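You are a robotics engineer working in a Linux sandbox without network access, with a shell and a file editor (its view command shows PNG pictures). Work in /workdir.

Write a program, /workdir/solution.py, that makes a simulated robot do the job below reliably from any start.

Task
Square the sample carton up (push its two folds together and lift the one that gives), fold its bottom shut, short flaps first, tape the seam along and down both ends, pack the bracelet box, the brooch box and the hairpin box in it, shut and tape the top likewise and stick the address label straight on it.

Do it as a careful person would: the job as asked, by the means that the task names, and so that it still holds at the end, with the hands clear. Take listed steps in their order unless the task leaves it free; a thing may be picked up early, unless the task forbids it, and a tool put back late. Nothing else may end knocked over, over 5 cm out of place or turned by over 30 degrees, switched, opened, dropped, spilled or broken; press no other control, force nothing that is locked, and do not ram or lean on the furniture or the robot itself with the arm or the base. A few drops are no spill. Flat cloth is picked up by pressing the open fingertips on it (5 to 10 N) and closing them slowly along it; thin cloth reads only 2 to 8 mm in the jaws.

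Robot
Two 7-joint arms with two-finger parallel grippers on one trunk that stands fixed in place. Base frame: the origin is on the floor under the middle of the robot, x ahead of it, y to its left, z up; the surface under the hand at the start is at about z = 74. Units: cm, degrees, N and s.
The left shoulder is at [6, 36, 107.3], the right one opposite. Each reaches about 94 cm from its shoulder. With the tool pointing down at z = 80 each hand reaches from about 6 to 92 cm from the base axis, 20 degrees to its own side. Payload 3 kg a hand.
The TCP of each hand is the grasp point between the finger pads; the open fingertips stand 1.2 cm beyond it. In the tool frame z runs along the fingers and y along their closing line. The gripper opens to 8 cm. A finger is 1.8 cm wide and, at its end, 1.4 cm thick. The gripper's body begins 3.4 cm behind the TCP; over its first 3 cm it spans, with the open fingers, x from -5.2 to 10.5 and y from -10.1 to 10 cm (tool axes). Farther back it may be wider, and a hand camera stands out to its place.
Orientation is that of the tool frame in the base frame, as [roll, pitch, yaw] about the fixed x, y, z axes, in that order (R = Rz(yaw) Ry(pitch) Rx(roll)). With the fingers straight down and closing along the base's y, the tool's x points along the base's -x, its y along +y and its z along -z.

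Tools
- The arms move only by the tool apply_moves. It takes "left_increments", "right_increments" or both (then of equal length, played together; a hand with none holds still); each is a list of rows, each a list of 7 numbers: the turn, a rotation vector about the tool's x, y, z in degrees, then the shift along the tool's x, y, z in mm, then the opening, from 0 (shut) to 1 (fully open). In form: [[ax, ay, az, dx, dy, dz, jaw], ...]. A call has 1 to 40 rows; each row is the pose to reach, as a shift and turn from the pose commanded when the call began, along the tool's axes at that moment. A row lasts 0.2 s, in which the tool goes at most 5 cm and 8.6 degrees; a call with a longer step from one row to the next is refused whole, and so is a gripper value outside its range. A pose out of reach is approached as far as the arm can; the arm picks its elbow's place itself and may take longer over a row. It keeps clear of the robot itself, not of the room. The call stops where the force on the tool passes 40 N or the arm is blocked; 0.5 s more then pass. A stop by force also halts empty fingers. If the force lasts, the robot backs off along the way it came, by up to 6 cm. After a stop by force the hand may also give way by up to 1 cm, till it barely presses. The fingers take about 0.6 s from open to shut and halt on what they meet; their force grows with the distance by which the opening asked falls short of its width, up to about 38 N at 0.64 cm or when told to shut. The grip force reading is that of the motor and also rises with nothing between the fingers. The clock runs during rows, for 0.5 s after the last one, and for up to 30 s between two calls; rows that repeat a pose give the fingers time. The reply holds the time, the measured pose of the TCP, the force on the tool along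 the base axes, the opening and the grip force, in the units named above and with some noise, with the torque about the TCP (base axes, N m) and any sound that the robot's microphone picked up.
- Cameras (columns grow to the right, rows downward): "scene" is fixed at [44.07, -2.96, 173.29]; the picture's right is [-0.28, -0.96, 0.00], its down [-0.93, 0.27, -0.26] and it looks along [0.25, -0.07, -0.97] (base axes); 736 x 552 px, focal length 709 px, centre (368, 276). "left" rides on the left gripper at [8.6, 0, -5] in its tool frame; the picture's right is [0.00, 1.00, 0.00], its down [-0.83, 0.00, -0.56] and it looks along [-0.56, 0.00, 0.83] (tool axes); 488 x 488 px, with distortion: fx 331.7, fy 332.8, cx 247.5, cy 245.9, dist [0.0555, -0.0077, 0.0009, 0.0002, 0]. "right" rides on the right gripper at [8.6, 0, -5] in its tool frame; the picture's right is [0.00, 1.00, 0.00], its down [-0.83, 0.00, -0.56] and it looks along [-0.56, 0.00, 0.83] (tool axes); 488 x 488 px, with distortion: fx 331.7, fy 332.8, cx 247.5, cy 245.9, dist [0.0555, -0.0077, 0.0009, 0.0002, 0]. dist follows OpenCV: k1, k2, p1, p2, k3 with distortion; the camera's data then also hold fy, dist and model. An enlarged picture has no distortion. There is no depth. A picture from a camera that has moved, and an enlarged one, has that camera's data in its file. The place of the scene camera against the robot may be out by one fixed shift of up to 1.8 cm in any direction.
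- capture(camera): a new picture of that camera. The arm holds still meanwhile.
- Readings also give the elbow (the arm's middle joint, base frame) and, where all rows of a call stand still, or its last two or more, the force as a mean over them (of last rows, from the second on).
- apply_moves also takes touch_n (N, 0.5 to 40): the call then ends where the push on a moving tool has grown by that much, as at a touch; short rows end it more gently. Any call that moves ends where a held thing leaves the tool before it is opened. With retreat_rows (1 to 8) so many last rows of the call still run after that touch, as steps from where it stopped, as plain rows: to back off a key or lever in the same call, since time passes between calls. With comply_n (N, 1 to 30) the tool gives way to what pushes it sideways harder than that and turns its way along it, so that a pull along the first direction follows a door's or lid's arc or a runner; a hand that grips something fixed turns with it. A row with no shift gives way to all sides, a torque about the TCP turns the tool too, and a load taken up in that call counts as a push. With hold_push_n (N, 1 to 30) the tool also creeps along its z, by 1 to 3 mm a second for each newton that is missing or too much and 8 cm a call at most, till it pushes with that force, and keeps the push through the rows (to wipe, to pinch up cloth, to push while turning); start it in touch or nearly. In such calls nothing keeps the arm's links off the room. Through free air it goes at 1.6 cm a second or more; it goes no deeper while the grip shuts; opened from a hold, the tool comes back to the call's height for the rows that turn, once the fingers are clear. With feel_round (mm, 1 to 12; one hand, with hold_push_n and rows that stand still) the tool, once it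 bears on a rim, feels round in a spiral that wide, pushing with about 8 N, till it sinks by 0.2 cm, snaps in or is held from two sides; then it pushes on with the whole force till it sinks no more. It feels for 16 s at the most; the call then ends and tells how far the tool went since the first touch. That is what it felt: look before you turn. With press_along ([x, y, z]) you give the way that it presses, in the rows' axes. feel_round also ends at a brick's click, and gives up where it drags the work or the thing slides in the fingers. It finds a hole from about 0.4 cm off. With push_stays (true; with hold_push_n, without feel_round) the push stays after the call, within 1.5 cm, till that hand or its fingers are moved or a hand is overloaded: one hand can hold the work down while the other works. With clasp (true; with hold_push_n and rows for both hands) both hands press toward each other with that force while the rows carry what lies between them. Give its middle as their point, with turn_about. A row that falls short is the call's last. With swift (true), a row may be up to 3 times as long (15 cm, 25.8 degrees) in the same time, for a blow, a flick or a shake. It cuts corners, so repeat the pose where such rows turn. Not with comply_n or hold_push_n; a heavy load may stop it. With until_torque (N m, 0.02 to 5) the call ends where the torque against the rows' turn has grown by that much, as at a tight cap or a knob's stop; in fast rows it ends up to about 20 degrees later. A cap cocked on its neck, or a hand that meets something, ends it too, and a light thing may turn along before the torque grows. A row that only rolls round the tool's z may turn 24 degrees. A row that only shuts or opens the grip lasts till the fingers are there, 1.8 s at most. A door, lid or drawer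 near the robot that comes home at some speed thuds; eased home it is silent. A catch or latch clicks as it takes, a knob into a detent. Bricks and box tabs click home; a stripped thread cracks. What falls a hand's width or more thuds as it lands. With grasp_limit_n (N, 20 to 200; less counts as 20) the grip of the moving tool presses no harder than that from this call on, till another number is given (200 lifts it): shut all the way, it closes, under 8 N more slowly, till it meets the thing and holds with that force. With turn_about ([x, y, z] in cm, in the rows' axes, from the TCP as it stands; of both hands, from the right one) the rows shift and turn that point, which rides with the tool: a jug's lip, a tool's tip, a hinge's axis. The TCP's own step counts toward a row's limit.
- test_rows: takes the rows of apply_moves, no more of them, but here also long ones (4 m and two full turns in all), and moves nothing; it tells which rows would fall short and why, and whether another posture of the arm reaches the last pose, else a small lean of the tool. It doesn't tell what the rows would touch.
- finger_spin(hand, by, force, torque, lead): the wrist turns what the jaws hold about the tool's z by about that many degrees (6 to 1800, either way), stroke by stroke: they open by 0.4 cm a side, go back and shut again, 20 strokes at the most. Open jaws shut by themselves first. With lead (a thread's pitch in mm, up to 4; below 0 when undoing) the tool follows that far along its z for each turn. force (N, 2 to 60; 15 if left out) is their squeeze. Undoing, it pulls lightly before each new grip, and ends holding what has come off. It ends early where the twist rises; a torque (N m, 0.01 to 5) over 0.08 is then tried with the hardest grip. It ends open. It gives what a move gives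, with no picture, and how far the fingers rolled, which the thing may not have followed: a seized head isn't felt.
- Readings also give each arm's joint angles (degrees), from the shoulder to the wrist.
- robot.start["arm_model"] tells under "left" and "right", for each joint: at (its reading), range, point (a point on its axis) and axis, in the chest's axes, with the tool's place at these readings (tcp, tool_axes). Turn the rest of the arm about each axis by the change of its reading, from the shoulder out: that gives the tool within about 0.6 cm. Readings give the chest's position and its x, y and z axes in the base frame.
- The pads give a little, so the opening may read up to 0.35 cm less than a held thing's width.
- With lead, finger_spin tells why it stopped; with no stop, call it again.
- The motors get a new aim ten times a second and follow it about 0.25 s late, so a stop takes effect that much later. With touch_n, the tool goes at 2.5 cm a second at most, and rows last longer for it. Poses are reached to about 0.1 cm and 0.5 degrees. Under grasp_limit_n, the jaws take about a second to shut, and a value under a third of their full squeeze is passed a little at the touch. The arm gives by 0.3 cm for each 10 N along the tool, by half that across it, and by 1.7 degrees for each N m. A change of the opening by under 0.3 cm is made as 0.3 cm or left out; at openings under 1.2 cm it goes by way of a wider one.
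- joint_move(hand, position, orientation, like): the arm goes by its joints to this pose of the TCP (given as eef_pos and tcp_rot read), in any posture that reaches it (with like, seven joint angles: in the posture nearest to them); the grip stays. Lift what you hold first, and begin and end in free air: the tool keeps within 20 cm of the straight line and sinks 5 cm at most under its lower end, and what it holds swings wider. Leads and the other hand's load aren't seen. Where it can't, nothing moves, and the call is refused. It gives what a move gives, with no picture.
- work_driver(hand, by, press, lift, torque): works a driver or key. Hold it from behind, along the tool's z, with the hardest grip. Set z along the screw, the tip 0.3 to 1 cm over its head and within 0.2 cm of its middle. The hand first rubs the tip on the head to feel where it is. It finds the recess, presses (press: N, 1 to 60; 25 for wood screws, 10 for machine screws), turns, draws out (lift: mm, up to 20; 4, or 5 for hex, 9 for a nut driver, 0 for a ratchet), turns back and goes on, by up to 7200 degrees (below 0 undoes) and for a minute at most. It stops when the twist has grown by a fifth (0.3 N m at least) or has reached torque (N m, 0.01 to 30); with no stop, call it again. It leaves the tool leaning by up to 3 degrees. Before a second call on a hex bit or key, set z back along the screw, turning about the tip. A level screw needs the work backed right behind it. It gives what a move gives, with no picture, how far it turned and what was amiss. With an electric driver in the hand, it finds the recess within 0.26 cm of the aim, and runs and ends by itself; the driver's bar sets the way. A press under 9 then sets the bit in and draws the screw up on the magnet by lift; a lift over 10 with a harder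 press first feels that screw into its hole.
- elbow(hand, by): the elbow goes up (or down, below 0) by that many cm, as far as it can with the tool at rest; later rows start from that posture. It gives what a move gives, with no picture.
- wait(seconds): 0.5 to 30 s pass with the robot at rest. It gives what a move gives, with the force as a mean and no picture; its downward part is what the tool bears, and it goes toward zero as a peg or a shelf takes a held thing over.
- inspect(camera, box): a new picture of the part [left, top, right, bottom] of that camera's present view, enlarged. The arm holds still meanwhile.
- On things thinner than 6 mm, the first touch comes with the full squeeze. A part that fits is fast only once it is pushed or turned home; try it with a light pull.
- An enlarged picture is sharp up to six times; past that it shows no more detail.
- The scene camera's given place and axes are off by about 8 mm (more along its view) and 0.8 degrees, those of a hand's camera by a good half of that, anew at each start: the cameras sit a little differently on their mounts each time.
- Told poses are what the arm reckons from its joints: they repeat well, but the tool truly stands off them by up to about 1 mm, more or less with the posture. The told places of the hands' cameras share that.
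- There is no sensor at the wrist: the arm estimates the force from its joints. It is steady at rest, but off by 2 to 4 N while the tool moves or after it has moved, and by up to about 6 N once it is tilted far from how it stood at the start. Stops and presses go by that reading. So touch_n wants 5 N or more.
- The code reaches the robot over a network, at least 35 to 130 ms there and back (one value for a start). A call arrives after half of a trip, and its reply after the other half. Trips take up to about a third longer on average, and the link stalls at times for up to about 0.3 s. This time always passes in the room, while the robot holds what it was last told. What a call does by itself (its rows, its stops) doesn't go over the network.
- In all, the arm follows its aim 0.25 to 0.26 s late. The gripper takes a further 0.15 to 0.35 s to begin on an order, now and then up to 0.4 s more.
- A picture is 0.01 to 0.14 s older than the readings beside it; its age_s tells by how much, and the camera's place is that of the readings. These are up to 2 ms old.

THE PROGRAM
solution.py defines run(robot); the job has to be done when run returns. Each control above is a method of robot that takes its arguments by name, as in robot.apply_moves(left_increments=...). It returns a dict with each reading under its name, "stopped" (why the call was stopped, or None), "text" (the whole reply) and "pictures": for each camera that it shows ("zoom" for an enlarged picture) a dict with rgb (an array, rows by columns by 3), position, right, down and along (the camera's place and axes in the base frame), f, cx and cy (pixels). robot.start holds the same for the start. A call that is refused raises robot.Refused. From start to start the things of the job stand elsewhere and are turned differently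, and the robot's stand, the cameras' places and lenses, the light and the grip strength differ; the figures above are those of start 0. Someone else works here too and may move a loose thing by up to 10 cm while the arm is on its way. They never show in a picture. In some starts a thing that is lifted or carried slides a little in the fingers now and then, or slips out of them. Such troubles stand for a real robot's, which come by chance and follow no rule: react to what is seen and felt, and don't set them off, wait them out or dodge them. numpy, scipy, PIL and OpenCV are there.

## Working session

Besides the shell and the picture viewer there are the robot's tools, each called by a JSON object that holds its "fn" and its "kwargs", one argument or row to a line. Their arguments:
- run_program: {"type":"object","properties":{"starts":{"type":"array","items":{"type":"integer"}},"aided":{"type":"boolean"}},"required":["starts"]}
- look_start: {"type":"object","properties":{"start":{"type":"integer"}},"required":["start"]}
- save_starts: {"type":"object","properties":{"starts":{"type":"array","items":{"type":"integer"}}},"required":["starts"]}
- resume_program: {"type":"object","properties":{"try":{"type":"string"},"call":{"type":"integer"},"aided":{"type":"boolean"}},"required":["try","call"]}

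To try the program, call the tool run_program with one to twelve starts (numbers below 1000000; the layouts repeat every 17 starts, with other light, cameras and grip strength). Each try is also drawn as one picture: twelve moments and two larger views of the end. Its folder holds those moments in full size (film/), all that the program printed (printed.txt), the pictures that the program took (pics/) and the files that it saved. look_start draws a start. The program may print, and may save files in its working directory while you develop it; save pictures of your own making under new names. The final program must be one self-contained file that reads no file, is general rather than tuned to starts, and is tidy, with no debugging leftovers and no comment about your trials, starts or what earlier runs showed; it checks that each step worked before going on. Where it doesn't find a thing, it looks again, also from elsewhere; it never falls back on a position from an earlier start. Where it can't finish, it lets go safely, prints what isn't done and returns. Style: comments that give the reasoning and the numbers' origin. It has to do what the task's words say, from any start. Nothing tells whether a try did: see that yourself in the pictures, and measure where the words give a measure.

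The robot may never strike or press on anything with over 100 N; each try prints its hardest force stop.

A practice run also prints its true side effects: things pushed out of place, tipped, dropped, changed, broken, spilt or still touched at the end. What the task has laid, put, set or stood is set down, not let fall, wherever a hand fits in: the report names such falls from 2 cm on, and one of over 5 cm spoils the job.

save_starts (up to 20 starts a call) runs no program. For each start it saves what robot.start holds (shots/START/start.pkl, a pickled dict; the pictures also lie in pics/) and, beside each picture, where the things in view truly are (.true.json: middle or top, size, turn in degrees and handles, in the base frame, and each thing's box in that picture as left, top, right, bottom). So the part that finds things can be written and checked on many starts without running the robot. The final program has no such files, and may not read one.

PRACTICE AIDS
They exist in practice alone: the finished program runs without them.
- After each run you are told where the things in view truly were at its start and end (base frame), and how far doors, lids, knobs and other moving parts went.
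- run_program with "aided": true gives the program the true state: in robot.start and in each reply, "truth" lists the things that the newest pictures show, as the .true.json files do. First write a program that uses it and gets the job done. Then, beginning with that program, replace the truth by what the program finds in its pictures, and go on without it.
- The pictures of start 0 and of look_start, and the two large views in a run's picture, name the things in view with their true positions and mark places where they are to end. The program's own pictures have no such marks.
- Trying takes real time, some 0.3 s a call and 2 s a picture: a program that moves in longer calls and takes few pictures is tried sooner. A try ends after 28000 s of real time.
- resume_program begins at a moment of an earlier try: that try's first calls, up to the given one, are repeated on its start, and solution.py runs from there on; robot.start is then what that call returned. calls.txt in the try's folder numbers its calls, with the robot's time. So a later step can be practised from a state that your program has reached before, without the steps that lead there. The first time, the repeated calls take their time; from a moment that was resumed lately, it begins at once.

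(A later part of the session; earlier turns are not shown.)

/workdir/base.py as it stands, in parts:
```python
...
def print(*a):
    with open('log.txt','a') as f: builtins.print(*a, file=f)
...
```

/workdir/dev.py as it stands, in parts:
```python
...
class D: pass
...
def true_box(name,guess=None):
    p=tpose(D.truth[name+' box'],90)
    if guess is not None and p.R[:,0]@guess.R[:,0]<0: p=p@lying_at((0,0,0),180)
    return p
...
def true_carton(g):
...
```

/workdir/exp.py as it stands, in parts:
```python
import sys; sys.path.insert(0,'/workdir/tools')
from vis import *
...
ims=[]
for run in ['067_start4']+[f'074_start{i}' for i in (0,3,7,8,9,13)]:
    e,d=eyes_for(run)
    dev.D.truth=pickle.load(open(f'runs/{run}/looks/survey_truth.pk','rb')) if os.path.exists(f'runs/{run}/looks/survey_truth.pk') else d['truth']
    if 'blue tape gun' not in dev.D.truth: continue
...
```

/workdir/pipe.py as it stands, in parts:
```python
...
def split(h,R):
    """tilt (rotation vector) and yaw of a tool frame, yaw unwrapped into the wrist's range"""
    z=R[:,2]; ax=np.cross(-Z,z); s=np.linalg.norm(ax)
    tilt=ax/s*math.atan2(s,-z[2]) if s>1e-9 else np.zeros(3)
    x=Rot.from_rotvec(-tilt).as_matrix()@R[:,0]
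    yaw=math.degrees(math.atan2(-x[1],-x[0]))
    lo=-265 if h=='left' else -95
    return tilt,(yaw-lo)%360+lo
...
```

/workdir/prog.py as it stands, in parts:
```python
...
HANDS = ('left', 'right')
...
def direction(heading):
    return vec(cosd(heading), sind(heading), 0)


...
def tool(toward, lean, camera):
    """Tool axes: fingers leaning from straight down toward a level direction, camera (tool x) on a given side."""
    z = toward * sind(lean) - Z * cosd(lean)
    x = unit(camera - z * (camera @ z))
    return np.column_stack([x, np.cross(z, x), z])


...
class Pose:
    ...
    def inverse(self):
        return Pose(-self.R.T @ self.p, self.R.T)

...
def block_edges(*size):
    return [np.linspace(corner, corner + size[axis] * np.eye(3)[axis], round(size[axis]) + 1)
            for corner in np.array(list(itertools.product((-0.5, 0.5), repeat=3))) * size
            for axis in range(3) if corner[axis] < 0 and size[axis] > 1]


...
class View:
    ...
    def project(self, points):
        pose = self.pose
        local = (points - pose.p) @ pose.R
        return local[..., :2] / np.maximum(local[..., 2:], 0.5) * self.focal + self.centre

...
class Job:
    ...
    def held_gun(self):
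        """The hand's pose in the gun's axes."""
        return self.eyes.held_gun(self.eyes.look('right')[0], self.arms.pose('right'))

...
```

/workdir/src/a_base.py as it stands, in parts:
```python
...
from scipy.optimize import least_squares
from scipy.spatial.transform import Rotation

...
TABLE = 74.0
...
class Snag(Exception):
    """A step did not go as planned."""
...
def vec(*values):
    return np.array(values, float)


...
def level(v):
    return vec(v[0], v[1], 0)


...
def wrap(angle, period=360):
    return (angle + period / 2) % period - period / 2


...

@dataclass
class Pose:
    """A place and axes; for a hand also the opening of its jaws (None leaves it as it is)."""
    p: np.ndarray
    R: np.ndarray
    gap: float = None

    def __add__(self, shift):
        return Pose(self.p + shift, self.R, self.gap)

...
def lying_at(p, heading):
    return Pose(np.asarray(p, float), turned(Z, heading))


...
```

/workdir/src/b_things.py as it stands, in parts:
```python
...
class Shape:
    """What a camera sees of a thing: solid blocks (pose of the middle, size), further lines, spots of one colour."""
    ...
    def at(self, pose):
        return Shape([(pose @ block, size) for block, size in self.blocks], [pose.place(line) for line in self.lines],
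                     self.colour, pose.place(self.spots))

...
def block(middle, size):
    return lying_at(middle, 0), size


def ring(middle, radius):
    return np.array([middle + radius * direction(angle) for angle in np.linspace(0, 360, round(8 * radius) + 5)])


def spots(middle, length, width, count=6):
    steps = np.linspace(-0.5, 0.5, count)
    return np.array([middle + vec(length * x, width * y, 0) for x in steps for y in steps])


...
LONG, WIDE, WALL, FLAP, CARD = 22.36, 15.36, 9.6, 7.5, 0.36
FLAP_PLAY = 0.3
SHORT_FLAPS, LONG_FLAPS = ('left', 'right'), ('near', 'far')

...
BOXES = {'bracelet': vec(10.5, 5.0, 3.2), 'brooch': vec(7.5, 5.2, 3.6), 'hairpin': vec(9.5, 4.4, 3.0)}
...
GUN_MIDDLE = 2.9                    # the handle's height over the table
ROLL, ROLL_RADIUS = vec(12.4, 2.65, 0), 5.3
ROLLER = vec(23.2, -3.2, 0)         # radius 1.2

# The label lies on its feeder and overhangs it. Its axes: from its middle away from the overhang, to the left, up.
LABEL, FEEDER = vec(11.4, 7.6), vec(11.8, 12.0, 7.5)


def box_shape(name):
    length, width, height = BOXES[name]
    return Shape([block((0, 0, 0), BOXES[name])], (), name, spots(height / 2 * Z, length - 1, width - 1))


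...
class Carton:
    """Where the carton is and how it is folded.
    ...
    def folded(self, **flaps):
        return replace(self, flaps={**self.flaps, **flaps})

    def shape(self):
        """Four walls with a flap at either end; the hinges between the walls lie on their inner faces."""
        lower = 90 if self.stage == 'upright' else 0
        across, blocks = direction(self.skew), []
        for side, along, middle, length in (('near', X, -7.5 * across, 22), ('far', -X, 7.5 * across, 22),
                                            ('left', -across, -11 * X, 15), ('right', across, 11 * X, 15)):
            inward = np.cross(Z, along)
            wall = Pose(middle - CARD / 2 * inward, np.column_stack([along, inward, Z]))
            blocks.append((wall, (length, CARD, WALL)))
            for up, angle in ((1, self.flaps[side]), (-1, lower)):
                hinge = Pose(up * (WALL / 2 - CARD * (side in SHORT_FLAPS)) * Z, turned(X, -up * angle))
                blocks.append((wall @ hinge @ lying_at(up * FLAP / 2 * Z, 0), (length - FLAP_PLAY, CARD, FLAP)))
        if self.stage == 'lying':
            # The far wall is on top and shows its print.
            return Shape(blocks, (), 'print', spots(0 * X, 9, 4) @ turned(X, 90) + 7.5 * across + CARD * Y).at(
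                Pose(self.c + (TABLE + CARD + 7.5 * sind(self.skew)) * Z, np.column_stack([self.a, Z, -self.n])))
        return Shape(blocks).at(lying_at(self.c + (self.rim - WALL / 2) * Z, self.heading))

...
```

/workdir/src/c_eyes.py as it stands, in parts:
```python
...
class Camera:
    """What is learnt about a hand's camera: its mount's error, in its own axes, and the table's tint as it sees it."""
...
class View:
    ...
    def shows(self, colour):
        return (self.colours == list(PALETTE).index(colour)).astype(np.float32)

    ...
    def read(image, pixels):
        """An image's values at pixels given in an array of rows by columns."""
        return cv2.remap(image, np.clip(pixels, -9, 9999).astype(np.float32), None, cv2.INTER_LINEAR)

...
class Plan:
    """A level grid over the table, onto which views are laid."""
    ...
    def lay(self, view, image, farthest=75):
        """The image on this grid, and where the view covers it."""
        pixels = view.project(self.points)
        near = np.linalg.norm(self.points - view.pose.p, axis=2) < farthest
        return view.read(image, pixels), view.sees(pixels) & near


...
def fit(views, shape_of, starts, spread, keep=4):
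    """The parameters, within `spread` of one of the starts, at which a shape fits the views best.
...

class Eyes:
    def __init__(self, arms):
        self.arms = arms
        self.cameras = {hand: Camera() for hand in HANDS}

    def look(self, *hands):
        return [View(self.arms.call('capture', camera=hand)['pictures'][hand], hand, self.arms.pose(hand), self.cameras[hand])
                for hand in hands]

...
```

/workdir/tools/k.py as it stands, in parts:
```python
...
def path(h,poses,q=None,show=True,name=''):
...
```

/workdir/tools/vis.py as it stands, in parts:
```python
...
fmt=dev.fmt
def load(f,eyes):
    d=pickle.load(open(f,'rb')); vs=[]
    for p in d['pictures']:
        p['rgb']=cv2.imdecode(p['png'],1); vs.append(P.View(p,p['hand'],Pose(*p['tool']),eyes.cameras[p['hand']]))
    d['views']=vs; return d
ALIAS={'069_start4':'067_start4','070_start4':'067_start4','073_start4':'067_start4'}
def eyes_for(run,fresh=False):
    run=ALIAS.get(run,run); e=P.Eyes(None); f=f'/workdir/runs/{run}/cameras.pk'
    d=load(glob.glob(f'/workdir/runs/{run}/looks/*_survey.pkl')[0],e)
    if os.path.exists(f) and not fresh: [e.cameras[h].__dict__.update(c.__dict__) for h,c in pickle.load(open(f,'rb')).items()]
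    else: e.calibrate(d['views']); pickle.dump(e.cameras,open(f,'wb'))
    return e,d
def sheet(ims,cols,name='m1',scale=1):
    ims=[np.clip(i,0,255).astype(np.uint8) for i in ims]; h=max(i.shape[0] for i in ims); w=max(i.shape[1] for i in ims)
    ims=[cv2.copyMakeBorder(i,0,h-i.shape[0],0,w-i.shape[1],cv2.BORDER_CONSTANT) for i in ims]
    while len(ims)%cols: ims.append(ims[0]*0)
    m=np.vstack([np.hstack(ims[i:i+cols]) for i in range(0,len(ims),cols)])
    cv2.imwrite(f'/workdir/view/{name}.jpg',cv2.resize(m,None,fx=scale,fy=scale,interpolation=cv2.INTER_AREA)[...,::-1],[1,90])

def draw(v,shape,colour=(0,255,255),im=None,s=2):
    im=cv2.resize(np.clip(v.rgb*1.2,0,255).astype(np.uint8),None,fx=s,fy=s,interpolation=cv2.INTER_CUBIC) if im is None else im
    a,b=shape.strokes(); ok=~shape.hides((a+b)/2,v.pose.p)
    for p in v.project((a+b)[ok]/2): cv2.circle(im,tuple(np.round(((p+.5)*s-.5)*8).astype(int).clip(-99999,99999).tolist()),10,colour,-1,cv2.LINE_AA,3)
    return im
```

View /workdir/view/m1.jpg

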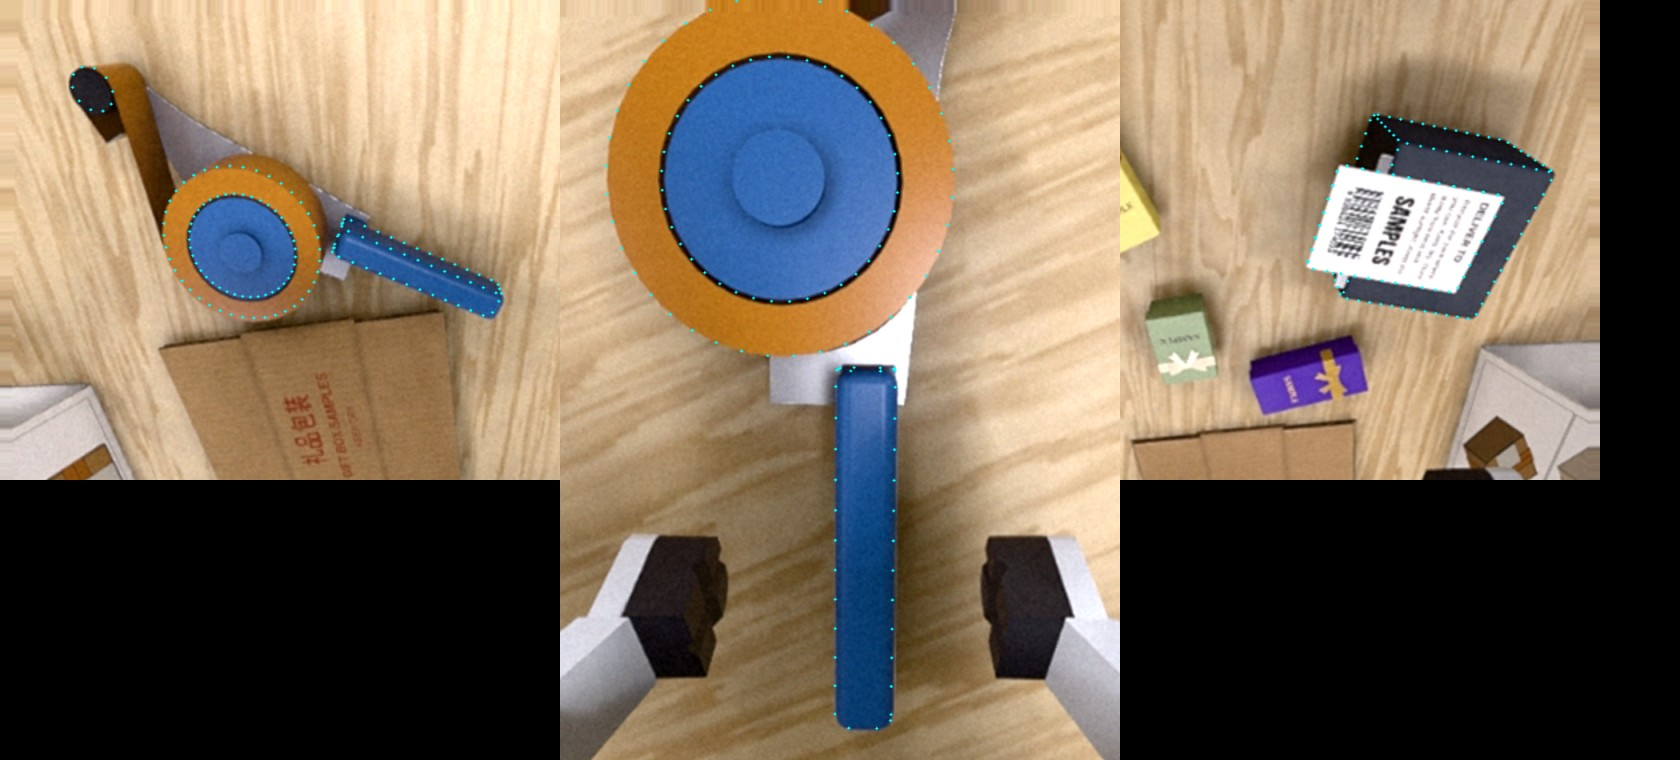

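```bash
cd /workdir && python3 - <<'EOF'
p='/workdir/src/b_things.py'
s=open(p).read()
s=s.replace("FLAP_PLAY = 0.3\n","")
s=s.replace("ROLL, ROLL_RADIUS = vec(12.4, 2.65, 0), 5.3","ROLL, ROLL_RADIUS = vec(13.0, 2.65, 0), 5.35")
s=s.replace('''# The label lies on its feeder''','''GUN = Shape([block((0.7, 0, 0), (12.85, 2.0, 2.45))],
            [ring(ROLL + 2.4 * Z, ROLL_RADIUS), ring(ROLL + 2.4 * Z, 3.64), ring(ROLLER + (0.3, 0.1, 2.4), 1.2)],
            'blue', np.vstack([spots(ROLL + 2.4 * Z, 4.4, 4.4, 4), spots(vec(0.7, 0, 1.25), 11, 1, 5)]))

# The label lies on its feeder''')
s=s.replace('''vec(11.8, 12.0, 7.5)

''','''vec(11.8, 12.0, 7.5)
BARE_LABEL = Shape([block((0, 0, 0), (11.6, 7.7, 0.06))], (), 'grey', spots(0.05 * Z, 10.4, 6.6))
FED_LABEL = replace(BARE_LABEL, blocks=BARE_LABEL.blocks + [block((3.05, 0, -3.87), (10.75, 11.8, 7.25))])

''')
s=s.replace('''            blocks.append((wall, (length, CARD, WALL)))
''','''            height = WALL - 2 * CARD * (side in SHORT_FLAPS)
            blocks.append((wall, (length - 0.2, CARD, height)))
''')
s=s.replace("hinge = Pose(up * (WALL / 2 - CARD * (side in SHORT_FLAPS)) * Z,","hinge = Pose(up * height / 2 * Z,").replace("length - FLAP_PLAY","length - 2 * CARD")
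open(p,'w').write(s)
p='/workdir/src/c_eyes.py'
s=open(p).read()
s+='''
    # ------------------------------------------------------------ finding things

    @staticmethod
    def shares(views, colour, z):
        """A plan at height z and, on it, the share of the views that show this colour."""
        plan = Plan(z, 0.5, (20, -100), (108, 55))
        shown, seen = np.swapaxes([plan.lay(view, view.shows(colour), 90) for view in views], 0, 1)
        return plan, (shown * seen).sum(axis=0) / np.maximum(seen.sum(axis=0), min(2, len(views)))

    def table(self, views):
        plan, wood = self.shares(views, 'wood', TABLE)
        parts, _ = ndimage.label(ndimage.binary_opening(ndimage.gaussian_filter(wood, 1) > 0.6, iterations=4))
        top = parts == np.bincount(parts[parts > 0]).argmax()
        return Table(ConvexHull(plan.points[top][:, :2]).equations)

    def locate(self, what, views, shape, z, guess=None, mark=np.zeros(3), period=360):
        """The pose of a shape that lies level at height z. The search starts from patches of its colour.

        `mark` is the middle of the largest such patch in the shape's axes.
        """
        plan, share = self.shares(views, shape.colour, z + shape.spots[0, 2])
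        density = ndimage.gaussian_filter(share, 4)
        if guess:
            density *= np.linalg.norm(level(guess.p) - plan.points * (1, 1, 0), axis=2) < 30
        starts = []
        for _ in range(1 if guess else 3):
            seed = plan.points.reshape(-1, 3)[density.argmax()]
            density *= np.linalg.norm(plan.points - seed, axis=2) > 9
            starts += [(*seed[:2], heading) for heading in range(0, period, 30)]
        if guess:
            starts.append((*guess.place(mark)[:2], guess.heading))

        def pose_of(values):
            return lying_at((*values[:2], z), values[2]) @ lying_at(-level(mark), 0)
        found = fit(views, lambda values: shape.at(pose_of(values)), starts, (3, 3, 18))
        self.last = found
        if found.edges < 0.0:
            raise Snag(f'{what} is not to be seen')
        pose = pose_of(found.values)
        return lying_at(pose.p, guess.heading + wrap(pose.heading - guess.heading, period)) if guess else pose

    def box(self, name, views, guess=None):
        return self.locate(f'the {name} box', views, box_shape(name), TABLE + BOXES[name][2] / 2, guess, period=180)

    def gun(self, views, guess=None):
        return self.locate('the tape gun', views, GUN, TABLE + GUN_MIDDLE, guess, ROLL)

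    def label(self, views, guess=None):
        return self.locate('the label', views, FED_LABEL, TABLE + FEEDER[2], guess)

    def flat_carton(self, views):
        pose = self.locate('the flat carton', views, Carton(0 * X, 0).shape().at(lying_at(-TABLE * Z, 0)), TABLE, mark=7.5 * X)
        return Carton(level(pose.p), pose.heading)

    def carton(self, views, guess, loose=()):
        """Measure the carton's place, and then each loose angle together with the place."""
        k = guess
        for name in (None, *loose):
            def carton_of(values):
                moved = replace(k, c=vec(*values[:2], 0), heading=values[2])
                return moved if not name else replace(moved, skew=values[3]) if name == 'skew' else moved.folded(**{name: values[3]})
            place = (*k.c[:2], k.heading)
            if name:
                angle, slack = (k.skew, 2) if name == 'skew' else (k.flaps[name], 0.3)
                starts = [(*place, max(2, angle + off) if name == 'skew' else angle + off) for off in (-30, -15, 0, 15, 30)]
                found = fit(views, lambda values: carton_of(values).shape(), starts, (slack, slack, 2 * slack, 9), 3)
            else:
                found = fit(views, lambda values: carton_of(values).shape(), [place], (11, 11, 15))
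            k = carton_of(found.values)
        self.last = found
        return k
'''
s=s.replace('''class Eyes:''','''@dataclass
class Table:
    edges: np.ndarray       # each an outward normal and an offset

    def margin(self, points):
        return -(points[:, :2] @ self.edges[:, :2].T + self.edges[:, 2]).max()


class Eyes:''')
open(p,'w').write(s)
p='/workdir/src/a_base.py'
s=open(p).read()
s=s.replace("from scipy.spatial.transform","from scipy.spatial import ConvexHull\nfrom scipy.spatial.transform")
open(p,'w').write(s)
EOF
cat > tools/t_survey.py <<'EOF'
import sys; sys.path.insert(0,'/workdir/tools')
from vis import *
def err(p,t,period=360): return f"{fmt(t.R.T@(p.p-t.p)*1,1)[:-5]}] {wrap(p.heading-t.heading,period):.1f}"
for run in sys.argv[1:] or ['067_start4']+[f'074_start{i}' for i in (0,3,7,8,9,13)]:
    e,d=eyes_for(run); vs=d['views']
    dev.D.truth=T=pickle.load(open(f'runs/{run}/looks/survey_truth.pk','rb')) if os.path.exists(f'runs/{run}/looks/survey_truth.pk') else d['truth']
    dev.D.seen={k:0 for k in T}; dev.D.n=0
    t0=time.time(); tb=e.table(vs); o=run+' table'+fmt([tb.margin(np.array([[x,y,0]])) for x,y in ((35,-20),(45,15),(60,15),(75,15))])
    def rep(n,f,t,period=360):
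        global o
        try: p=f()
        except Snag as s: o+=f'\n   {n} {s}'; return
        if isinstance(p,Carton): p=lying_at(p.c,p.heading)
        try: t=t(); t=lying_at(t.c,t.heading) if isinstance(t,Carton) else t; x=err(p,t,period)
        except KeyError: x='?'+fmt(p.p)
        o+=f'\n   {n} {x} e{e.last.edges:.2f} c{e.last.colour:.2f}'
    rep('carton',lambda:e.flat_carton(vs),lambda:dev.true_carton(Carton(0*X,0)))
    rep('gun',lambda:e.gun(vs),dev.true_gun); rep('label',lambda:e.label(vs),dev.true_label)
    for n in BOXES: rep(n[:5],lambda:e.box(n,vs),lambda:dev.true_box(n),180)
    print(o.replace('\n  ',' |'),round(time.time()-t0,1))
EOF
python3 tools/t_survey.py
```

```text
067_start4 table[5.0 14.9 25.9 12.1] | carton [0.0 -0.1] 0.3 e0.39 c0.31 | gun [-0.1 0.1] 1.3 e0.68 c0.97 | label [-0.1 -0.1] 0.3 e0.65 c0.82 | brace [-0.0 -0.1] 0.6 e0.47 c0.84 | brooc [0.0 0.0] -0.2 e0.48 c0.81 | hairp [0.0 -0.0] 0.2 e0.49 c0.73 7.0
074_start0 table[4.8 14.8 23.0 16.0] | carton [0.1 0.0] 0.5 e0.35 c0.31 | gun [-0.2 0.2] -0.4 e0.67 c0.97 | label [-0.1 0.1] 0.1 e0.71 c0.94 | brace [0.0 0.2] 0.0 e0.46 c0.79 | brooc [0.0 0.0] -0.2 e0.51 c0.84 | hairp [-0.1 0.0] 0.9 e0.49 c0.73 6.9
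074_start3 table[0.3 8.5 8.5 8.5] | carton [-0.1 -0.4] 0.2 e0.34 c0.35 | gun [0.2 -0.2] 1.2 e0.69 c0.79 | label [-35.8 32.4] -43.8 e0.06 c0.92 | brace [-0.3 0.0] -0.6 e0.45 c0.62 | brooc [0.3 0.1] 0.3 e0.51 c0.83 | hairp [0.0 -0.1] -0.3 e0.51 c0.74 6.7
074_start7 table[-4.5 5.5 13.3 13.1] | carton [-0.1 -0.3] 0.0 e0.35 c0.40 | gun [0.2 -0.1] 0.8 e0.70 c0.90 | label [-50.3 14.4] -116.5 e0.04 c0.80 | brace [-0.0 0.1] 0.1 e0.50 c0.81 | brooc [0.2 0.1] -0.7 e0.50 c0.93 | hairp [-0.2 0.1] -0.3 e0.51 c0.77 6.7
074_start8 table[10.6 8.1 8.3 8.4] | carton [0.0 -0.2] -0.7 e0.38 c0.34 | gun [-0.2 0.2] -0.8 e0.75 c0.76 | label [0.0 0.0] 0.3 e0.65 c0.85 | brace [-0.3 -0.1] 1.5 e0.39 c0.68 | brooc [0.1 -0.1] -0.4 e0.50 c0.86 | hairp [-0.2 -0.0] -0.2 e0.49 c0.72 6.7
074_start9 table[0.5 10.5 23.0 16.1] | carton [-0.1 0.2] 0.7 e0.38 c0.35 | gun [0.1 -0.1] -0.3 e0.66 c0.89 | label [-54.3 9.8] -101.7 e0.11 c0.57 | brace [-0.0 -0.1] -0.5 e0.58 c0.84 | brooc [-0.1 0.0] -0.7 e0.55 c0.85 | hairp [0.0 0.1] -0.4 e0.52 c0.76 7.1
074_start13 table[0.5 10.5 13.0 9.4] | carton ?[70.7 -31.3 0.0] e0.36 c0.39 | gun [0.5 -0.1] 0.3 e0.65 c0.65 | label [0.2 -0.3] -0.3 e0.59 c0.85 | brace [0.2 -0.0] -0.1 e0.52 c0.78 | brooc [-0.1 -0.1] -0.3 e0.53 c0.91 | hairp [-0.0 0.2] -0.1 e0.43 c0.74 6.8
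```

```bash
cd /workdir && python3 - <<'EOF'
p='/workdir/src/c_eyes.py'
s=open(p).read()
s=s.replace("density = ndimage.gaussian_filter(share, 4)\n","density = ndimage.gaussian_filter(share, 5) - ndimage.gaussian_filter(share, 16)    # no wide areas\n")
s=s.replace("TABLE + FEEDER[2], guess)","TABLE + FEEDER[2], guess, 2 * X)").replace("starts, (3, 3, 18))","starts, (4, 4, 18))")
open(p,'w').write(s)
EOF
python3 tools/t_survey.py
cat > tools/t_looks.py <<'EOF'
import sys; sys.path.insert(0,'/workdir/tools')
from vis import *
# t_looks.py kinds jitter runs...
kinds=sys.argv[1].split(','); jit=float(sys.argv[2]); rng=np.random.default_rng(1)
def err(p,t,period=360): return f"{fmt((t.R.T@(p.p-t.p))[:2],1)} {wrap(p.heading-t.heading,period):.1f}"
for run in sys.argv[3:]:
  e,_=eyes_for(run)
  for f in sorted(glob.glob(f'runs/{run}/looks/*.pkl')):
    if f.split('_')[-1][:-4] not in kinds: continue
    d=load(f,e); vs=d['views']; g=d.get('guess'); t=d.get('true'); k=d['kind']; t0=time.time()
    off=jit*direction(rng.uniform(0,360)); dh=jit*rng.uniform(-1,1); o=''
    try:
        if k=='carton':
            r=e.carton(vs,replace(g,c=g.c+off,heading=g.heading+dh),d['loose'])
            o=f"{t.stage[:3]} {len(vs)} "+err(lying_at(r.c,r.heading),lying_at(t.c,t.heading))+''.join(f" {n} {r.skew if n=='skew' else r.flaps[n]:.0f}/{t.skew if n=='skew' else t.flaps[n]:.0f}" for n in d['loose'])
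        elif k in('box','gun','label'):
            g=lying_at(g.p+off,g.heading+dh)
            o=err(e.box(d['name'],vs,g) if k=='box' else getattr(e,k)(vs,g),t,180 if k=='box' else 360)+' '+d.get('name','')
        elif k=='heldgun':
            r=e.held_gun(vs[0]); sl=lambda g: math.degrees(math.asin(g.R[0,2]))
            o=f"{fmt(r.p,2)} {sl(r):.1f} true {fmt(t.p,2)} {sl(t):.1f} roller err {fmt(t.place(r.inverse().place(ROLLER))-ROLLER,2)}"
    except Snag as s: o=str(s)
    print(run[:3],f[f.rindex('/')+1:-4],o,f'e{e.last.edges:.2f} c{e.last.colour:.2f} {time.time()-t0:.1f}s')
EOF
python3 tools/t_looks.py carton,box,gun,label 0 074_start0
```

```text
067_start4 table[5.0 14.9 25.9 12.1] | carton [0.0 -0.1] 0.3 e0.39 c0.30 | gun [-0.1 0.1] 1.3 e0.68 c0.97 | label [-0.2 -0.1] 0.2 e0.65 c0.82 | brace [-0.0 -0.1] 0.6 e0.47 c0.84 | brooc [0.0 0.0] -0.1 e0.48 c0.81 | hairp [0.0 -0.0] 0.1 e0.49 c0.73 7.8
074_start0 table[4.8 14.8 23.0 16.0] | carton [0.1 0.0] 0.5 e0.35 c0.31 | gun [-0.2 0.2] -0.4 e0.67 c0.97 | label [-0.1 0.1] 0.1 e0.71 c0.94 | brace [0.0 0.1] 0.1 e0.46 c0.79 | brooc [0.0 0.0] -0.2 e0.51 c0.84 | hairp [-0.1 0.0] 0.9 e0.49 c0.73 7.3
074_start3 table[0.3 8.5 8.5 8.5] | carton [-0.1 -0.4] 0.2 e0.34 c0.35 | gun [0.2 -0.2] 1.1 e0.69 c0.79 | label [-36.6 33.2] 136.0 e0.05 c0.90 | brace [-0.3 0.0] -0.6 e0.45 c0.62 | brooc [0.3 0.1] 0.2 e0.51 c0.83 | hairp [0.0 -0.1] -0.3 e0.51 c0.74 6.9
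074_start7 table[-4.5 5.5 13.3 13.1] | carton [-0.1 -0.3] -0.0 e0.35 c0.40 | gun [0.1 -0.1] 0.8 e0.70 c0.90 | label [-50.7 13.8] 158.1 e0.04 c0.84 | brace [-0.0 0.1] 0.1 e0.50 c0.81 | brooc [0.2 0.1] -0.7 e0.50 c0.93 | hairp [-0.2 0.1] -0.2 e0.51 c0.77 7.3
074_start8 table[10.6 8.1 8.3 8.4] | carton [0.0 -0.2] -0.7 e0.38 c0.34 | gun [-0.2 0.2] -0.8 e0.75 c0.76 | label [0.0 0.0] 0.2 e0.65 c0.85 | brace [-0.3 -0.1] 1.6 e0.39 c0.68 | brooc [0.1 -0.1] -0.3 e0.50 c0.86 | hairp [-0.2 -0.0] -0.3 e0.49 c0.72 7.5
074_start9 table[0.5 10.5 23.0 16.1] | carton [-0.0 0.2] 0.7 e0.38 c0.34 | gun [0.1 -0.1] -0.3 e0.66 c0.89 | label [-54.3 9.9] 78.9 e0.11 c0.57 | brace [-0.0 -0.1] -0.5 e0.58 c0.84 | brooc [-0.1 0.0] -0.7 e0.55 c0.85 | hairp [-0.0 0.1] -0.4 e0.52 c0.76 7.7
074_start13 table[0.5 10.5 13.0 9.4] | carton ?[70.7 -31.3 0.0] e0.36 c0.39 | gun [0.5 -0.1] 0.3 e0.65 c0.65 | label [0.2 -0.3] -0.3 e0.59 c0.85 | brace [0.2 -0.0] -0.0 e0.52 c0.78 | brooc [-0.1 -0.1] -0.3 e0.53 c0.91 | hairp [-0.0 0.2] -0.2 e0.43 c0.75 7.0
074 0018_box [-0.1 -0.1] 0.3 brooch e0.56 c0.84 0.3s
074 0028_box [-0.1 -0.1] 0.1 brooch e0.61 c0.83 0.2s
074 0034_box [0.4 0.1] 0.3 bracelet e0.63 c0.94 0.2s
074 0044_box [0.4 0.1] 0.5 bracelet e0.61 c0.95 0.3s
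074 0048_carton lyi 1 [-0.0 0.2] 0.0 e0.33 c0.30 0.3s
074 0055_carton lyi 1 [0.0 0.2] 0.4 e0.33 c0.33 0.2s
074 0060_carton lyi 2 [-0.0 -0.3] 0.5 e0.36 c0.35 0.4s
074 0075_carton lyi 2 [0.0 -0.1] -0.0 skew 21/21 e0.32 c0.38 1.2s
074 0091_carton bot 2 [-0.0 -0.0] -0.0 skew 26/26 e0.35 c0.00 1.5s
074 0116_carton bot 2 [-0.1 -0.0] 0.0 left 51/68 right 86/85 e0.40 c0.00 2.6s
074 0129_carton bot 2 [-0.1 -0.0] 0.3 left 110/112 right 113/112 e0.37 c0.00 2.4s
074 0145_carton bot 1 [0.0 0.0] 0.1 e0.37 c0.00 0.5s
074 0148_gun [-0.2 0.1] -0.8  e0.64 c1.00 0.3s
074 0150_gun [-0.1 0.0] -0.6  e0.62 c1.00 0.4s
074 0185_gun [-0.3 -0.0] -0.2  e0.64 c1.00 0.3s
074 0191_carton bot 2 [-0.1 0.0] 0.1 e0.29 c0.00 0.5s
074 0204_carton upr 2 [-0.2 -0.0] 0.7 e0.30 c0.00 0.8s
074 0216_carton upr 2 [-0.1 0.0] 0.6 near -78/-76 far -79/-74 e0.40 c0.00 2.4s
074 0218_carton upr 1 [0.4 0.0] 0.1 e0.37 c0.00 0.2s
074 0222_box [0.1 0.1] 0.5 brooch e0.60 c0.84 0.3s
074 0230_carton upr 2 [0.1 -0.1] 0.3 e0.28 c0.00 0.5s
074 0238_carton upr 1 [0.3 0.0] -0.0 e0.39 c0.00 0.2s
074 0243_box [-0.0 0.1] 0.6 hairpin e0.67 c0.78 0.2s
074 0251_carton upr 2 [-0.1 0.1] 0.3 e0.25 c0.00 0.4s
074 0259_carton upr 1 [0.4 -0.1] -0.2 e0.40 c0.00 0.3s
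074 0264_box [-0.2 -0.1] 0.8 bracelet e0.71 c0.87 0.2s
074 0272_carton upr 2 [0.1 -0.1] 0.6 e0.26 c0.00 0.5s
074 0294_carton upr 2 [-0.1 0.0] 0.7 left 99/95 right 96/95 e0.41 c0.00 1.9s
074 0310_carton upr 1 [0.0 0.0] -0.5 e0.45 c0.00 0.4s
074 0313_gun [-0.2 -0.0] -0.1  e0.65 c1.00 0.3s
074 0315_gun [-0.1 -0.0] -0.1  e0.61 c1.00 0.3s
074 0350_gun [-0.3 -0.0] -0.2  e0.63 c1.00 0.3s
074 0356_carton upr 2 [-0.1 -0.0] 0.1 e0.31 c0.00 0.4s
074 0361_label [-0.0 -0.1] 0.2  e0.77 c1.00 0.3s
074 0369_carton upr 1 [0.2 -0.0] -0.0 e0.31 c0.00 0.4s
074 0395_carton upr 2 [-0.1 -0.0] 0.3 e0.38 c0.00 0.8s
```

```bash
cd /workdir && python3 - <<'EOF'
p='/workdir/src/c_eyes.py'
s=open(p).read()
s=s.replace('''    def table(self, views):
''','''    def find_table(self, views):
''').replace("return Table(ConvexHull(plan.points[top][:, :2]).equations)","self.table_edges = ConvexHull(plan.points[top][:, :2]).equations\n\n    def margin(self, points):\n        \"\"\"How far each point is from the nearest edge of the table; below 0 beyond it.\"\"\"\n        return -(points[..., :2] @ self.table_edges[:, :2].T + self.table_edges[:, 2]).max(axis=-1)")
s=s[:s.index('@dataclass\nclass Table')]+s[s.index('class Eyes:'):]
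s=s.replace("        self.cameras = {hand: Camera() for hand in HANDS}\n","        self.cameras = {hand: Camera() for hand in HANDS}\n        self.table_edges = None\n")
s=s.replace("        density = ndimage.gaussian_filter(share, 5)","        share *= self.margin(plan.points) > -7      # things hide parts of the table\n        density = ndimage.gaussian_filter(share, 5)")
s+='''
    def held_gun(self, view):
        """The hand's pose in the axes of the gun that it holds. The jaws leave it free only in their plane."""
        def grip_of(values):
            return Pose(values[:3], tool(X, values[3], X))
        found = fit([view], lambda values: GUN.at(view.tool @ grip_of(values).inverse()), [(3.4, 0, 0, 27)], (2, 0.2, 1.2, 8))
        self.last = found
        return grip_of(found.values * (1, 0, 1, 1))
'''
open(p,'w').write(s)
p='/workdir/tools/vis.py'
s=open(p).read()
s=s.replace("    return e,d\n","    e.find_table(d['views']); return e,d\n")
open(p,'w').write(s)
p='/workdir/tools/t_survey.py'
s=open(p).read()
s=s.replace("tb=e.table(vs); ","").replace("tb.margin(np.array([[x,y,0]]))","e.margin(vec(x,y,0))")
open(p,'w').write(s)
EOF
python3 tools/t_survey.py | cut -c1-170; python3 tools/t_looks.py heldgun 0 074_start0 067_start4 069_start4 070_start4 073_start4 074_start9 074_start13
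```

```text
067_start4 table[5.0 14.9 25.9 12.1] | carton [0.0 -0.1] 0.3 e0.39 c0.30 | gun [-0.1 0.1] 1.3 e0.68 c0.97 | label [-0.1 -0.1] 0.3 e0.65 c0.82 | brace [-0.0 -0.1] 0.6 e0.4
074_start0 table[4.8 14.8 23.0 16.0] | carton [0.1 0.0] 0.5 e0.35 c0.31 | gun [-0.2 0.2] -0.4 e0.67 c0.97 | label [-0.1 0.1] 0.1 e0.71 c0.94 | brace [0.0 0.1] 0.1 e0.46 c
074_start3 table[0.3 8.5 8.5 8.5] | carton [-0.1 -0.4] 0.2 e0.34 c0.35 | gun [0.2 -0.2] 1.1 e0.69 c0.79 | label [0.3 -0.4] -0.5 e0.58 c0.63 | brace [-0.3 0.0] -0.6 e0.45 
074_start7 table[-4.5 5.5 13.3 13.1] | carton [-0.1 -0.3] -0.0 e0.35 c0.40 | gun [0.1 -0.1] 0.8 e0.70 c0.90 | label [-34.5 19.8] 34.4 e0.09 c0.73 | brace [-0.0 0.1] 0.1 e
074_start8 table[10.6 8.1 8.3 8.4] | carton [0.0 -0.2] -0.7 e0.38 c0.34 | gun [-0.2 0.2] -0.8 e0.75 c0.76 | label [0.0 0.0] 0.2 e0.65 c0.85 | brace [-0.3 -0.1] 1.6 e0.39 
074_start9 table[0.5 10.5 23.0 16.1] | carton [-0.0 0.2] 0.7 e0.38 c0.34 | gun [0.1 -0.1] -0.3 e0.66 c0.89 | label [-54.3 9.9] 78.9 e0.11 c0.57 | brace [-0.0 -0.1] -0.5 e
074_start13 table[0.5 10.5 13.0 9.4] | carton ?[70.7 -31.3 0.0] e0.36 c0.39 | gun [0.5 -0.1] 0.3 e0.65 c0.65 | label [0.2 -0.3] -0.3 e0.59 c0.85 | brace [0.2 -0.0] -0.0 e
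074 0156_heldgun [3.40 -0.00 0.83] 23.4 true [3.47 0.00 0.05] 27.1 roller err [0.08 0.00 0.49] e0.78 c0.29 0.5s
074 0159_heldgun [3.65 0.00 0.17] 33.0 true [3.53 0.00 0.03] 27.3 roller err [-0.24 0.00 -2.10] e0.79 c0.32 0.5s
074 0178_heldgun [3.66 0.00 -0.04] 32.1 true [3.50 0.00 0.11] 26.3 roller err [-0.25 0.00 -1.82] e0.78 c0.32 0.7s
074 0180_heldgun [3.42 -0.00 0.89] 23.5 true [3.43 0.00 0.09] 27.0 roller err [0.03 0.00 0.39] e0.76 c0.29 0.5s
074 0321_heldgun [3.44 -0.00 0.90] 23.0 true [3.47 0.00 0.03] 27.0 roller err [0.05 0.00 0.51] e0.76 c0.29 0.5s
074 0324_heldgun [3.62 -0.00 0.19] 32.8 true [3.46 0.00 0.06] 26.8 roller err [-0.28 0.00 -2.15] e0.81 c0.32 0.5s
074 0343_heldgun [3.67 0.00 0.10] 32.8 true [3.53 0.00 -0.01] 27.3 roller err [-0.24 0.00 -2.00] e0.78 c0.32 0.6s
074 0345_heldgun [3.44 -0.00 0.90] 23.3 true [3.46 0.00 0.07] 27.3 roller err [0.04 0.00 0.54] e0.76 c0.29 0.4sTraceback (most recent call last):
  File "/workdir/tools/t_looks.py", line 21, in <module>
    o=f"{fmt(r.p,2)} {sl(r):.1f} true {fmt(t.p,2)} {sl(t):.1f} roller err {fmt(t.place(r.inverse().place(ROLLER))-ROLLER,2)}"
                                           ^^^
AttributeError: 'NoneType' object has no attribute 'p'
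```

```bash
cd /workdir && cat > exp.py <<'EOF'
import sys; sys.path.insert(0,'/workdir/tools')
from vis import *
ims=[]
for run,n in (('074_start0','0156'),('074_start0','0159'),('070_start4',None)):
    e,_=eyes_for(run); f=f'runs/{run}/looks/{n}_heldgun.pkl' if n else sorted(glob.glob(f'runs/{run}/looks/*_heldgun.pkl'))[1]
    d=load(f,e); v=d['views'][0]; t=d['true']; print(t.p, math.degrees(math.asin(t.R[0,2])))
    im=draw(v,GUN.at(v.tool@t.inverse())); r=e.held_gun(v); draw(v,GUN.at(v.tool@r.inverse()),(255,0,0),im); ims.append(im[:,:800])
    if n=='0156':
        T=(v.tool@t.inverse()).inverse(); c=T.place(v.pose.p); print('cam',c)
        for px,w in (((112,243),-2.75),((114,286),-2.75),((280,289),-2.75),((295,150),-2.75),((232,240),0)):
            ray=T.R@v.pose.R@vec(*((vec(*px)-v.centre)/v.focal),1); print(px,c+ray*(w-c[2])/ray[2])
sheet(ims,3,scale=0.7)
EOF
python3 exp.py
```

```text
[3.47 0.   0.05] 27.05220412503885
cam [ 8.29 -0.47  7.57]
(112, 243) [ 7.02  3.86 -2.75]
(114, 286) [ 5.64  3.87 -2.75]
(280, 289) [ 5.55 -1.43 -2.75]
(295, 150) [ 9.84 -1.83 -2.75]
(232, 240) [ 7.43 -0.06  0.  ]
[3.53 0.   0.03] 27.282252297779714Traceback (most recent call last):
  File "/workdir/exp.py", line 6, in <module>
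    d=load(f,e); v=d['views'][0]; t=d['true']; print(t.p, math.degrees(math.asin(t.R[0,2])))
                                    ~^^^^^^^^
KeyError: 'true'
```

View /workdir/view/m1.jpg

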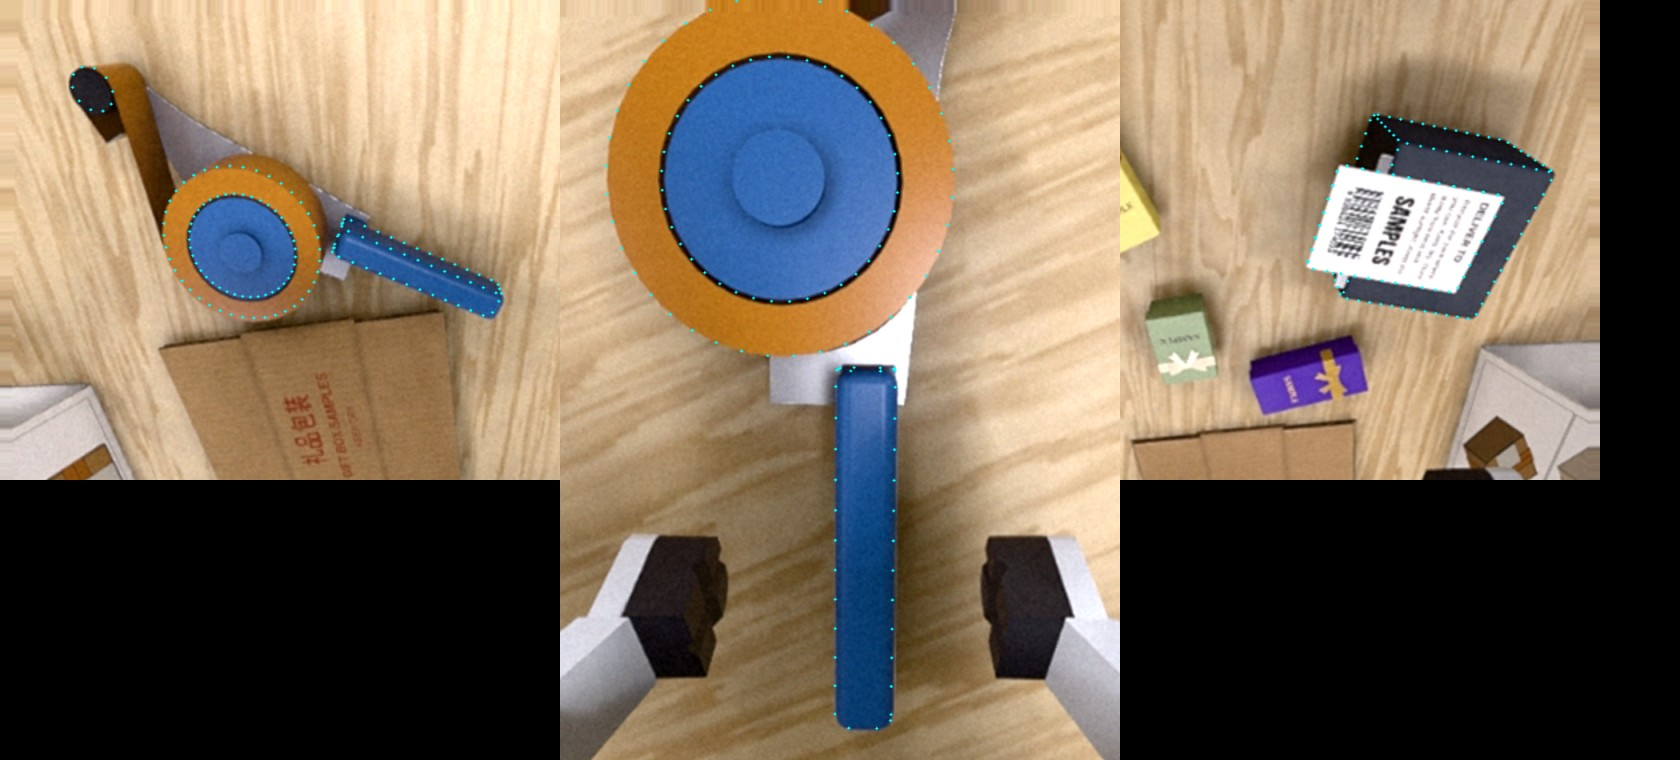

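```bash
cd /workdir && sed -i "s/('070_start4',None)/('073_start4',None)/" exp.py && python3 exp.py | tail -1; ls runs/074_start{3,7,8,9,13}/looks | grep -c heldgun
```

```text
[3.4  0.   0.03] 26.904399684716346
0
```

View /workdir/view/m1.jpg

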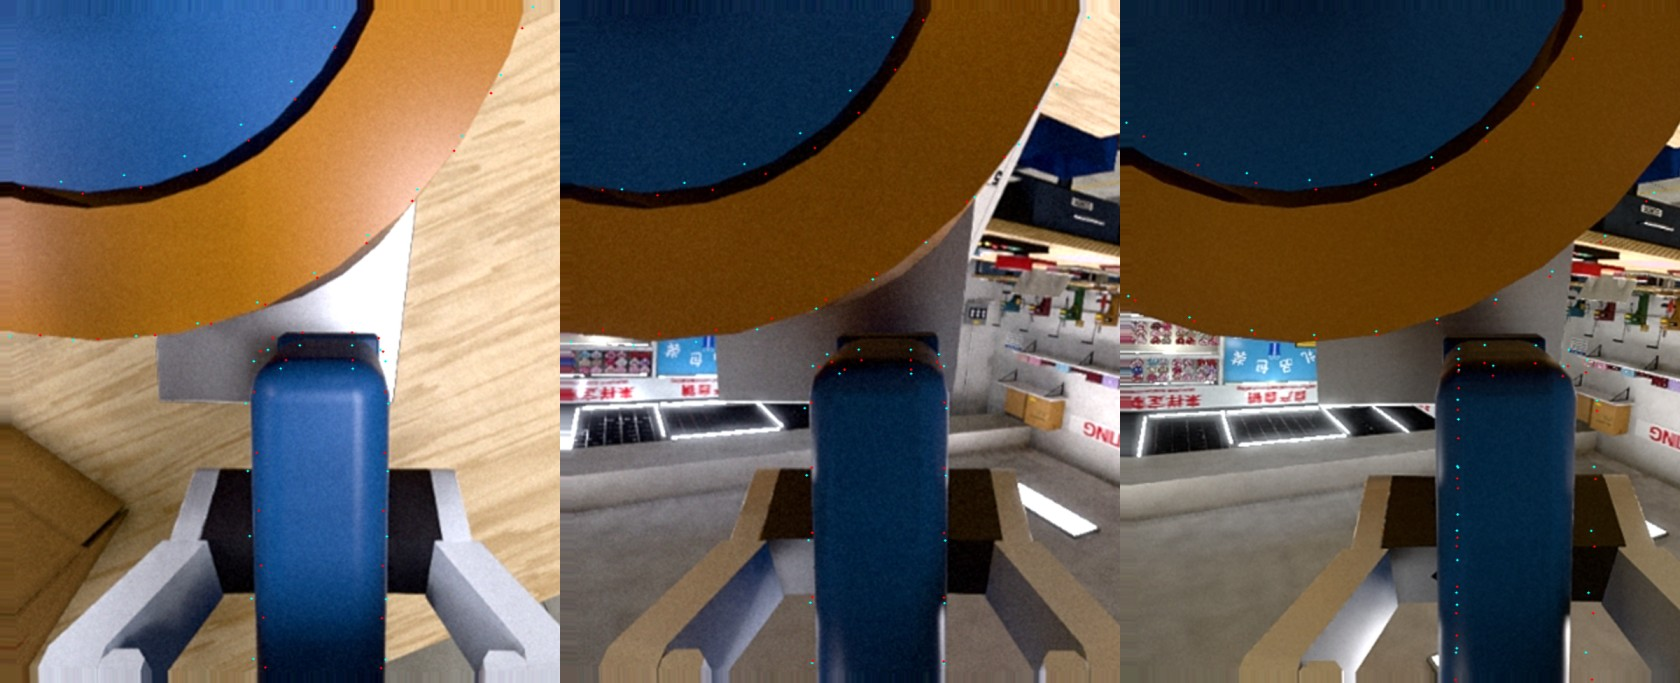

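```bash
cd /workdir
cat > exp.py <<'EOF'
import sys; sys.path.insert(0,'/workdir/tools')
from vis import *
class S(Shape):
    def strokes(s):
        lines=[pose.place(line*np.array(size)/n) for (pose,size),n in zip(s.blocks,s.NS) for line in block_edges(*n)]+list(s.lines)
        return np.vstack([l[:-1] for l in lines]), np.vstack([l[1:] for l in lines])
def bshape(T,B,v):
    x,y,h,dl,dw,dh,lid,ins=v
    s=Shape([block((0,0,B[2]/2+dh-lid/2),(B[0]+dl,B[1]+dw,lid)),block((0,0,-.2),(B[0]-ins,B[1]-ins,B[2]-.4))]).at(T@lying_at((x,y,0),h))
    s=S(s.blocks,s.lines); s.NS=[(9,5,2),(9,5,2)]; return s
for run in ['074_start0','074_start3','074_start9','074_start13']:
    e,d=eyes_for(run); dev.D.truth=pickle.load(open(f'runs/{run}/looks/survey_truth.pk','rb'))
    for n in BOXES:
        T=dev.true_box(n); vs=list(d['views'])
        for f in sorted(glob.glob(f'runs/{run}/looks/*_box.pkl')):
            b=load(f,e)
            if b['name']==n and np.linalg.norm(b['true'].p-T.p)<0.2: vs+=b['views']
        r=fit(vs,lambda v:bshape(T,BOXES[n],v),[[0,0,0,0,0,0,1.5,.3]],[.3,.3,1,.2,.2,.2,.8,.3],keep=4)
        print(n,len(vs),fmt(r.values,2),round(r.edges,2))
for run in ('074_start0','067_start4','070_start4','073_start4'):
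  e,_=eyes_for(run)
  for f in sorted(glob.glob(f'runs/{run}/looks/*_carton.pkl')):
    d=load(f,e); k=d['true']
    if len(d['views'])<2 or k.flaps['near']<80: continue
    k=e.carton(d['views'],k); o=''; top=k.rim+.18; ac=direction(k.heading+k.skew)
    for v in d['views']:
        end=1 if v.hand=='right' else -1
        pts=np.array([k.c+end*s*k.a+top*Z for s in (1,5,9)]+[k.c+end*11.36*k.a+(top-z)*Z for z in (1.5,3,4.2)])
        t=np.array([np.median(v.read(v.shades,v.project(pts[:,None]+np.array(L)[:,None]*ac))[...,2],axis=1) for L in (np.linspace(-1.5,1.5,9),np.r_[-6:-3.5:5j,3.5:6:5j])])
        o+=fmt(t[0]-t[1],2)
    print(run[:3],f[-15:-11],o)
EOF
python3 exp.py
```

```text
bracelet 7 [-0.03 0.05 0.29 -0.13 0.02 -0.39 2.47 0.02] 0.65
brooch 7 [0.08 -0.11 0.45 0.06 0.01 -0.42 0.04 0.01] 0.62
hairpin 7 [-0.05 0.08 0.61 0.01 0.01 -0.27 2.52 0.13] 0.63
bracelet 7 [-0.22 -0.12 0.61 -0.25 -0.02 -0.05 2.65 0.92] 0.65
brooch 7 [0.16 -0.10 -0.35 -0.00 0.04 0.11 0.05 0.44] 0.6
hairpin 7 [0.06 -0.15 -0.22 0.15 0.08 -0.07 2.46 0.49] 0.64
bracelet 7 [-0.01 -0.04 -0.16 -0.07 0.01 -0.06 2.63 0.70] 0.75
brooch 7 [-0.02 0.01 -0.53 0.13 0.07 -0.19 0.02 0.05] 0.62
hairpin 6 [0.07 0.14 -0.09 0.05 0.01 -0.13 2.46 0.24] 0.58
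bracelet 6 [0.19 -0.01 -0.09 -0.10 -0.09 -0.05 2.57 0.89] 0.7
brooch 6 [-0.15 -0.13 -0.37 0.03 0.04 -0.14 0.02 0.25] 0.65
hairpin 6 [0.03 0.28 -0.16 0.00 0.07 -0.17 2.40 0.57] 0.57
074 0191 [-1.36 -1.17 -1.22 -0.80 -0.82 -0.81][-1.20 -1.18 -1.14 -0.67 -0.54 -0.59]
074 0356 [-1.22 -1.14 -1.33 -0.70 -0.68 -0.65][-1.18 -1.16 -1.10 -0.49 -0.41 -0.37]
074 0395 [-0.14 -0.06 -1.29 -0.69 -0.60 -0.58][-0.20 -0.18 -1.14 -0.46 -0.40 -0.33]
070 0356 [-1.40 -1.35 -1.33 -0.81 -0.71 -0.73][-1.17 -1.17 -1.10 0.02 0.01 -0.02]
070 0395 [0.06 0.02 -1.36 -0.78 -0.72 -0.69][0.02 -0.07 -1.13 0.04 -0.01 0.01]
073 0191 [-1.23 -1.14 -1.04 -0.88 -0.77 -0.81][-1.17 -1.15 -1.13 -0.66 -0.57 -0.59]
```

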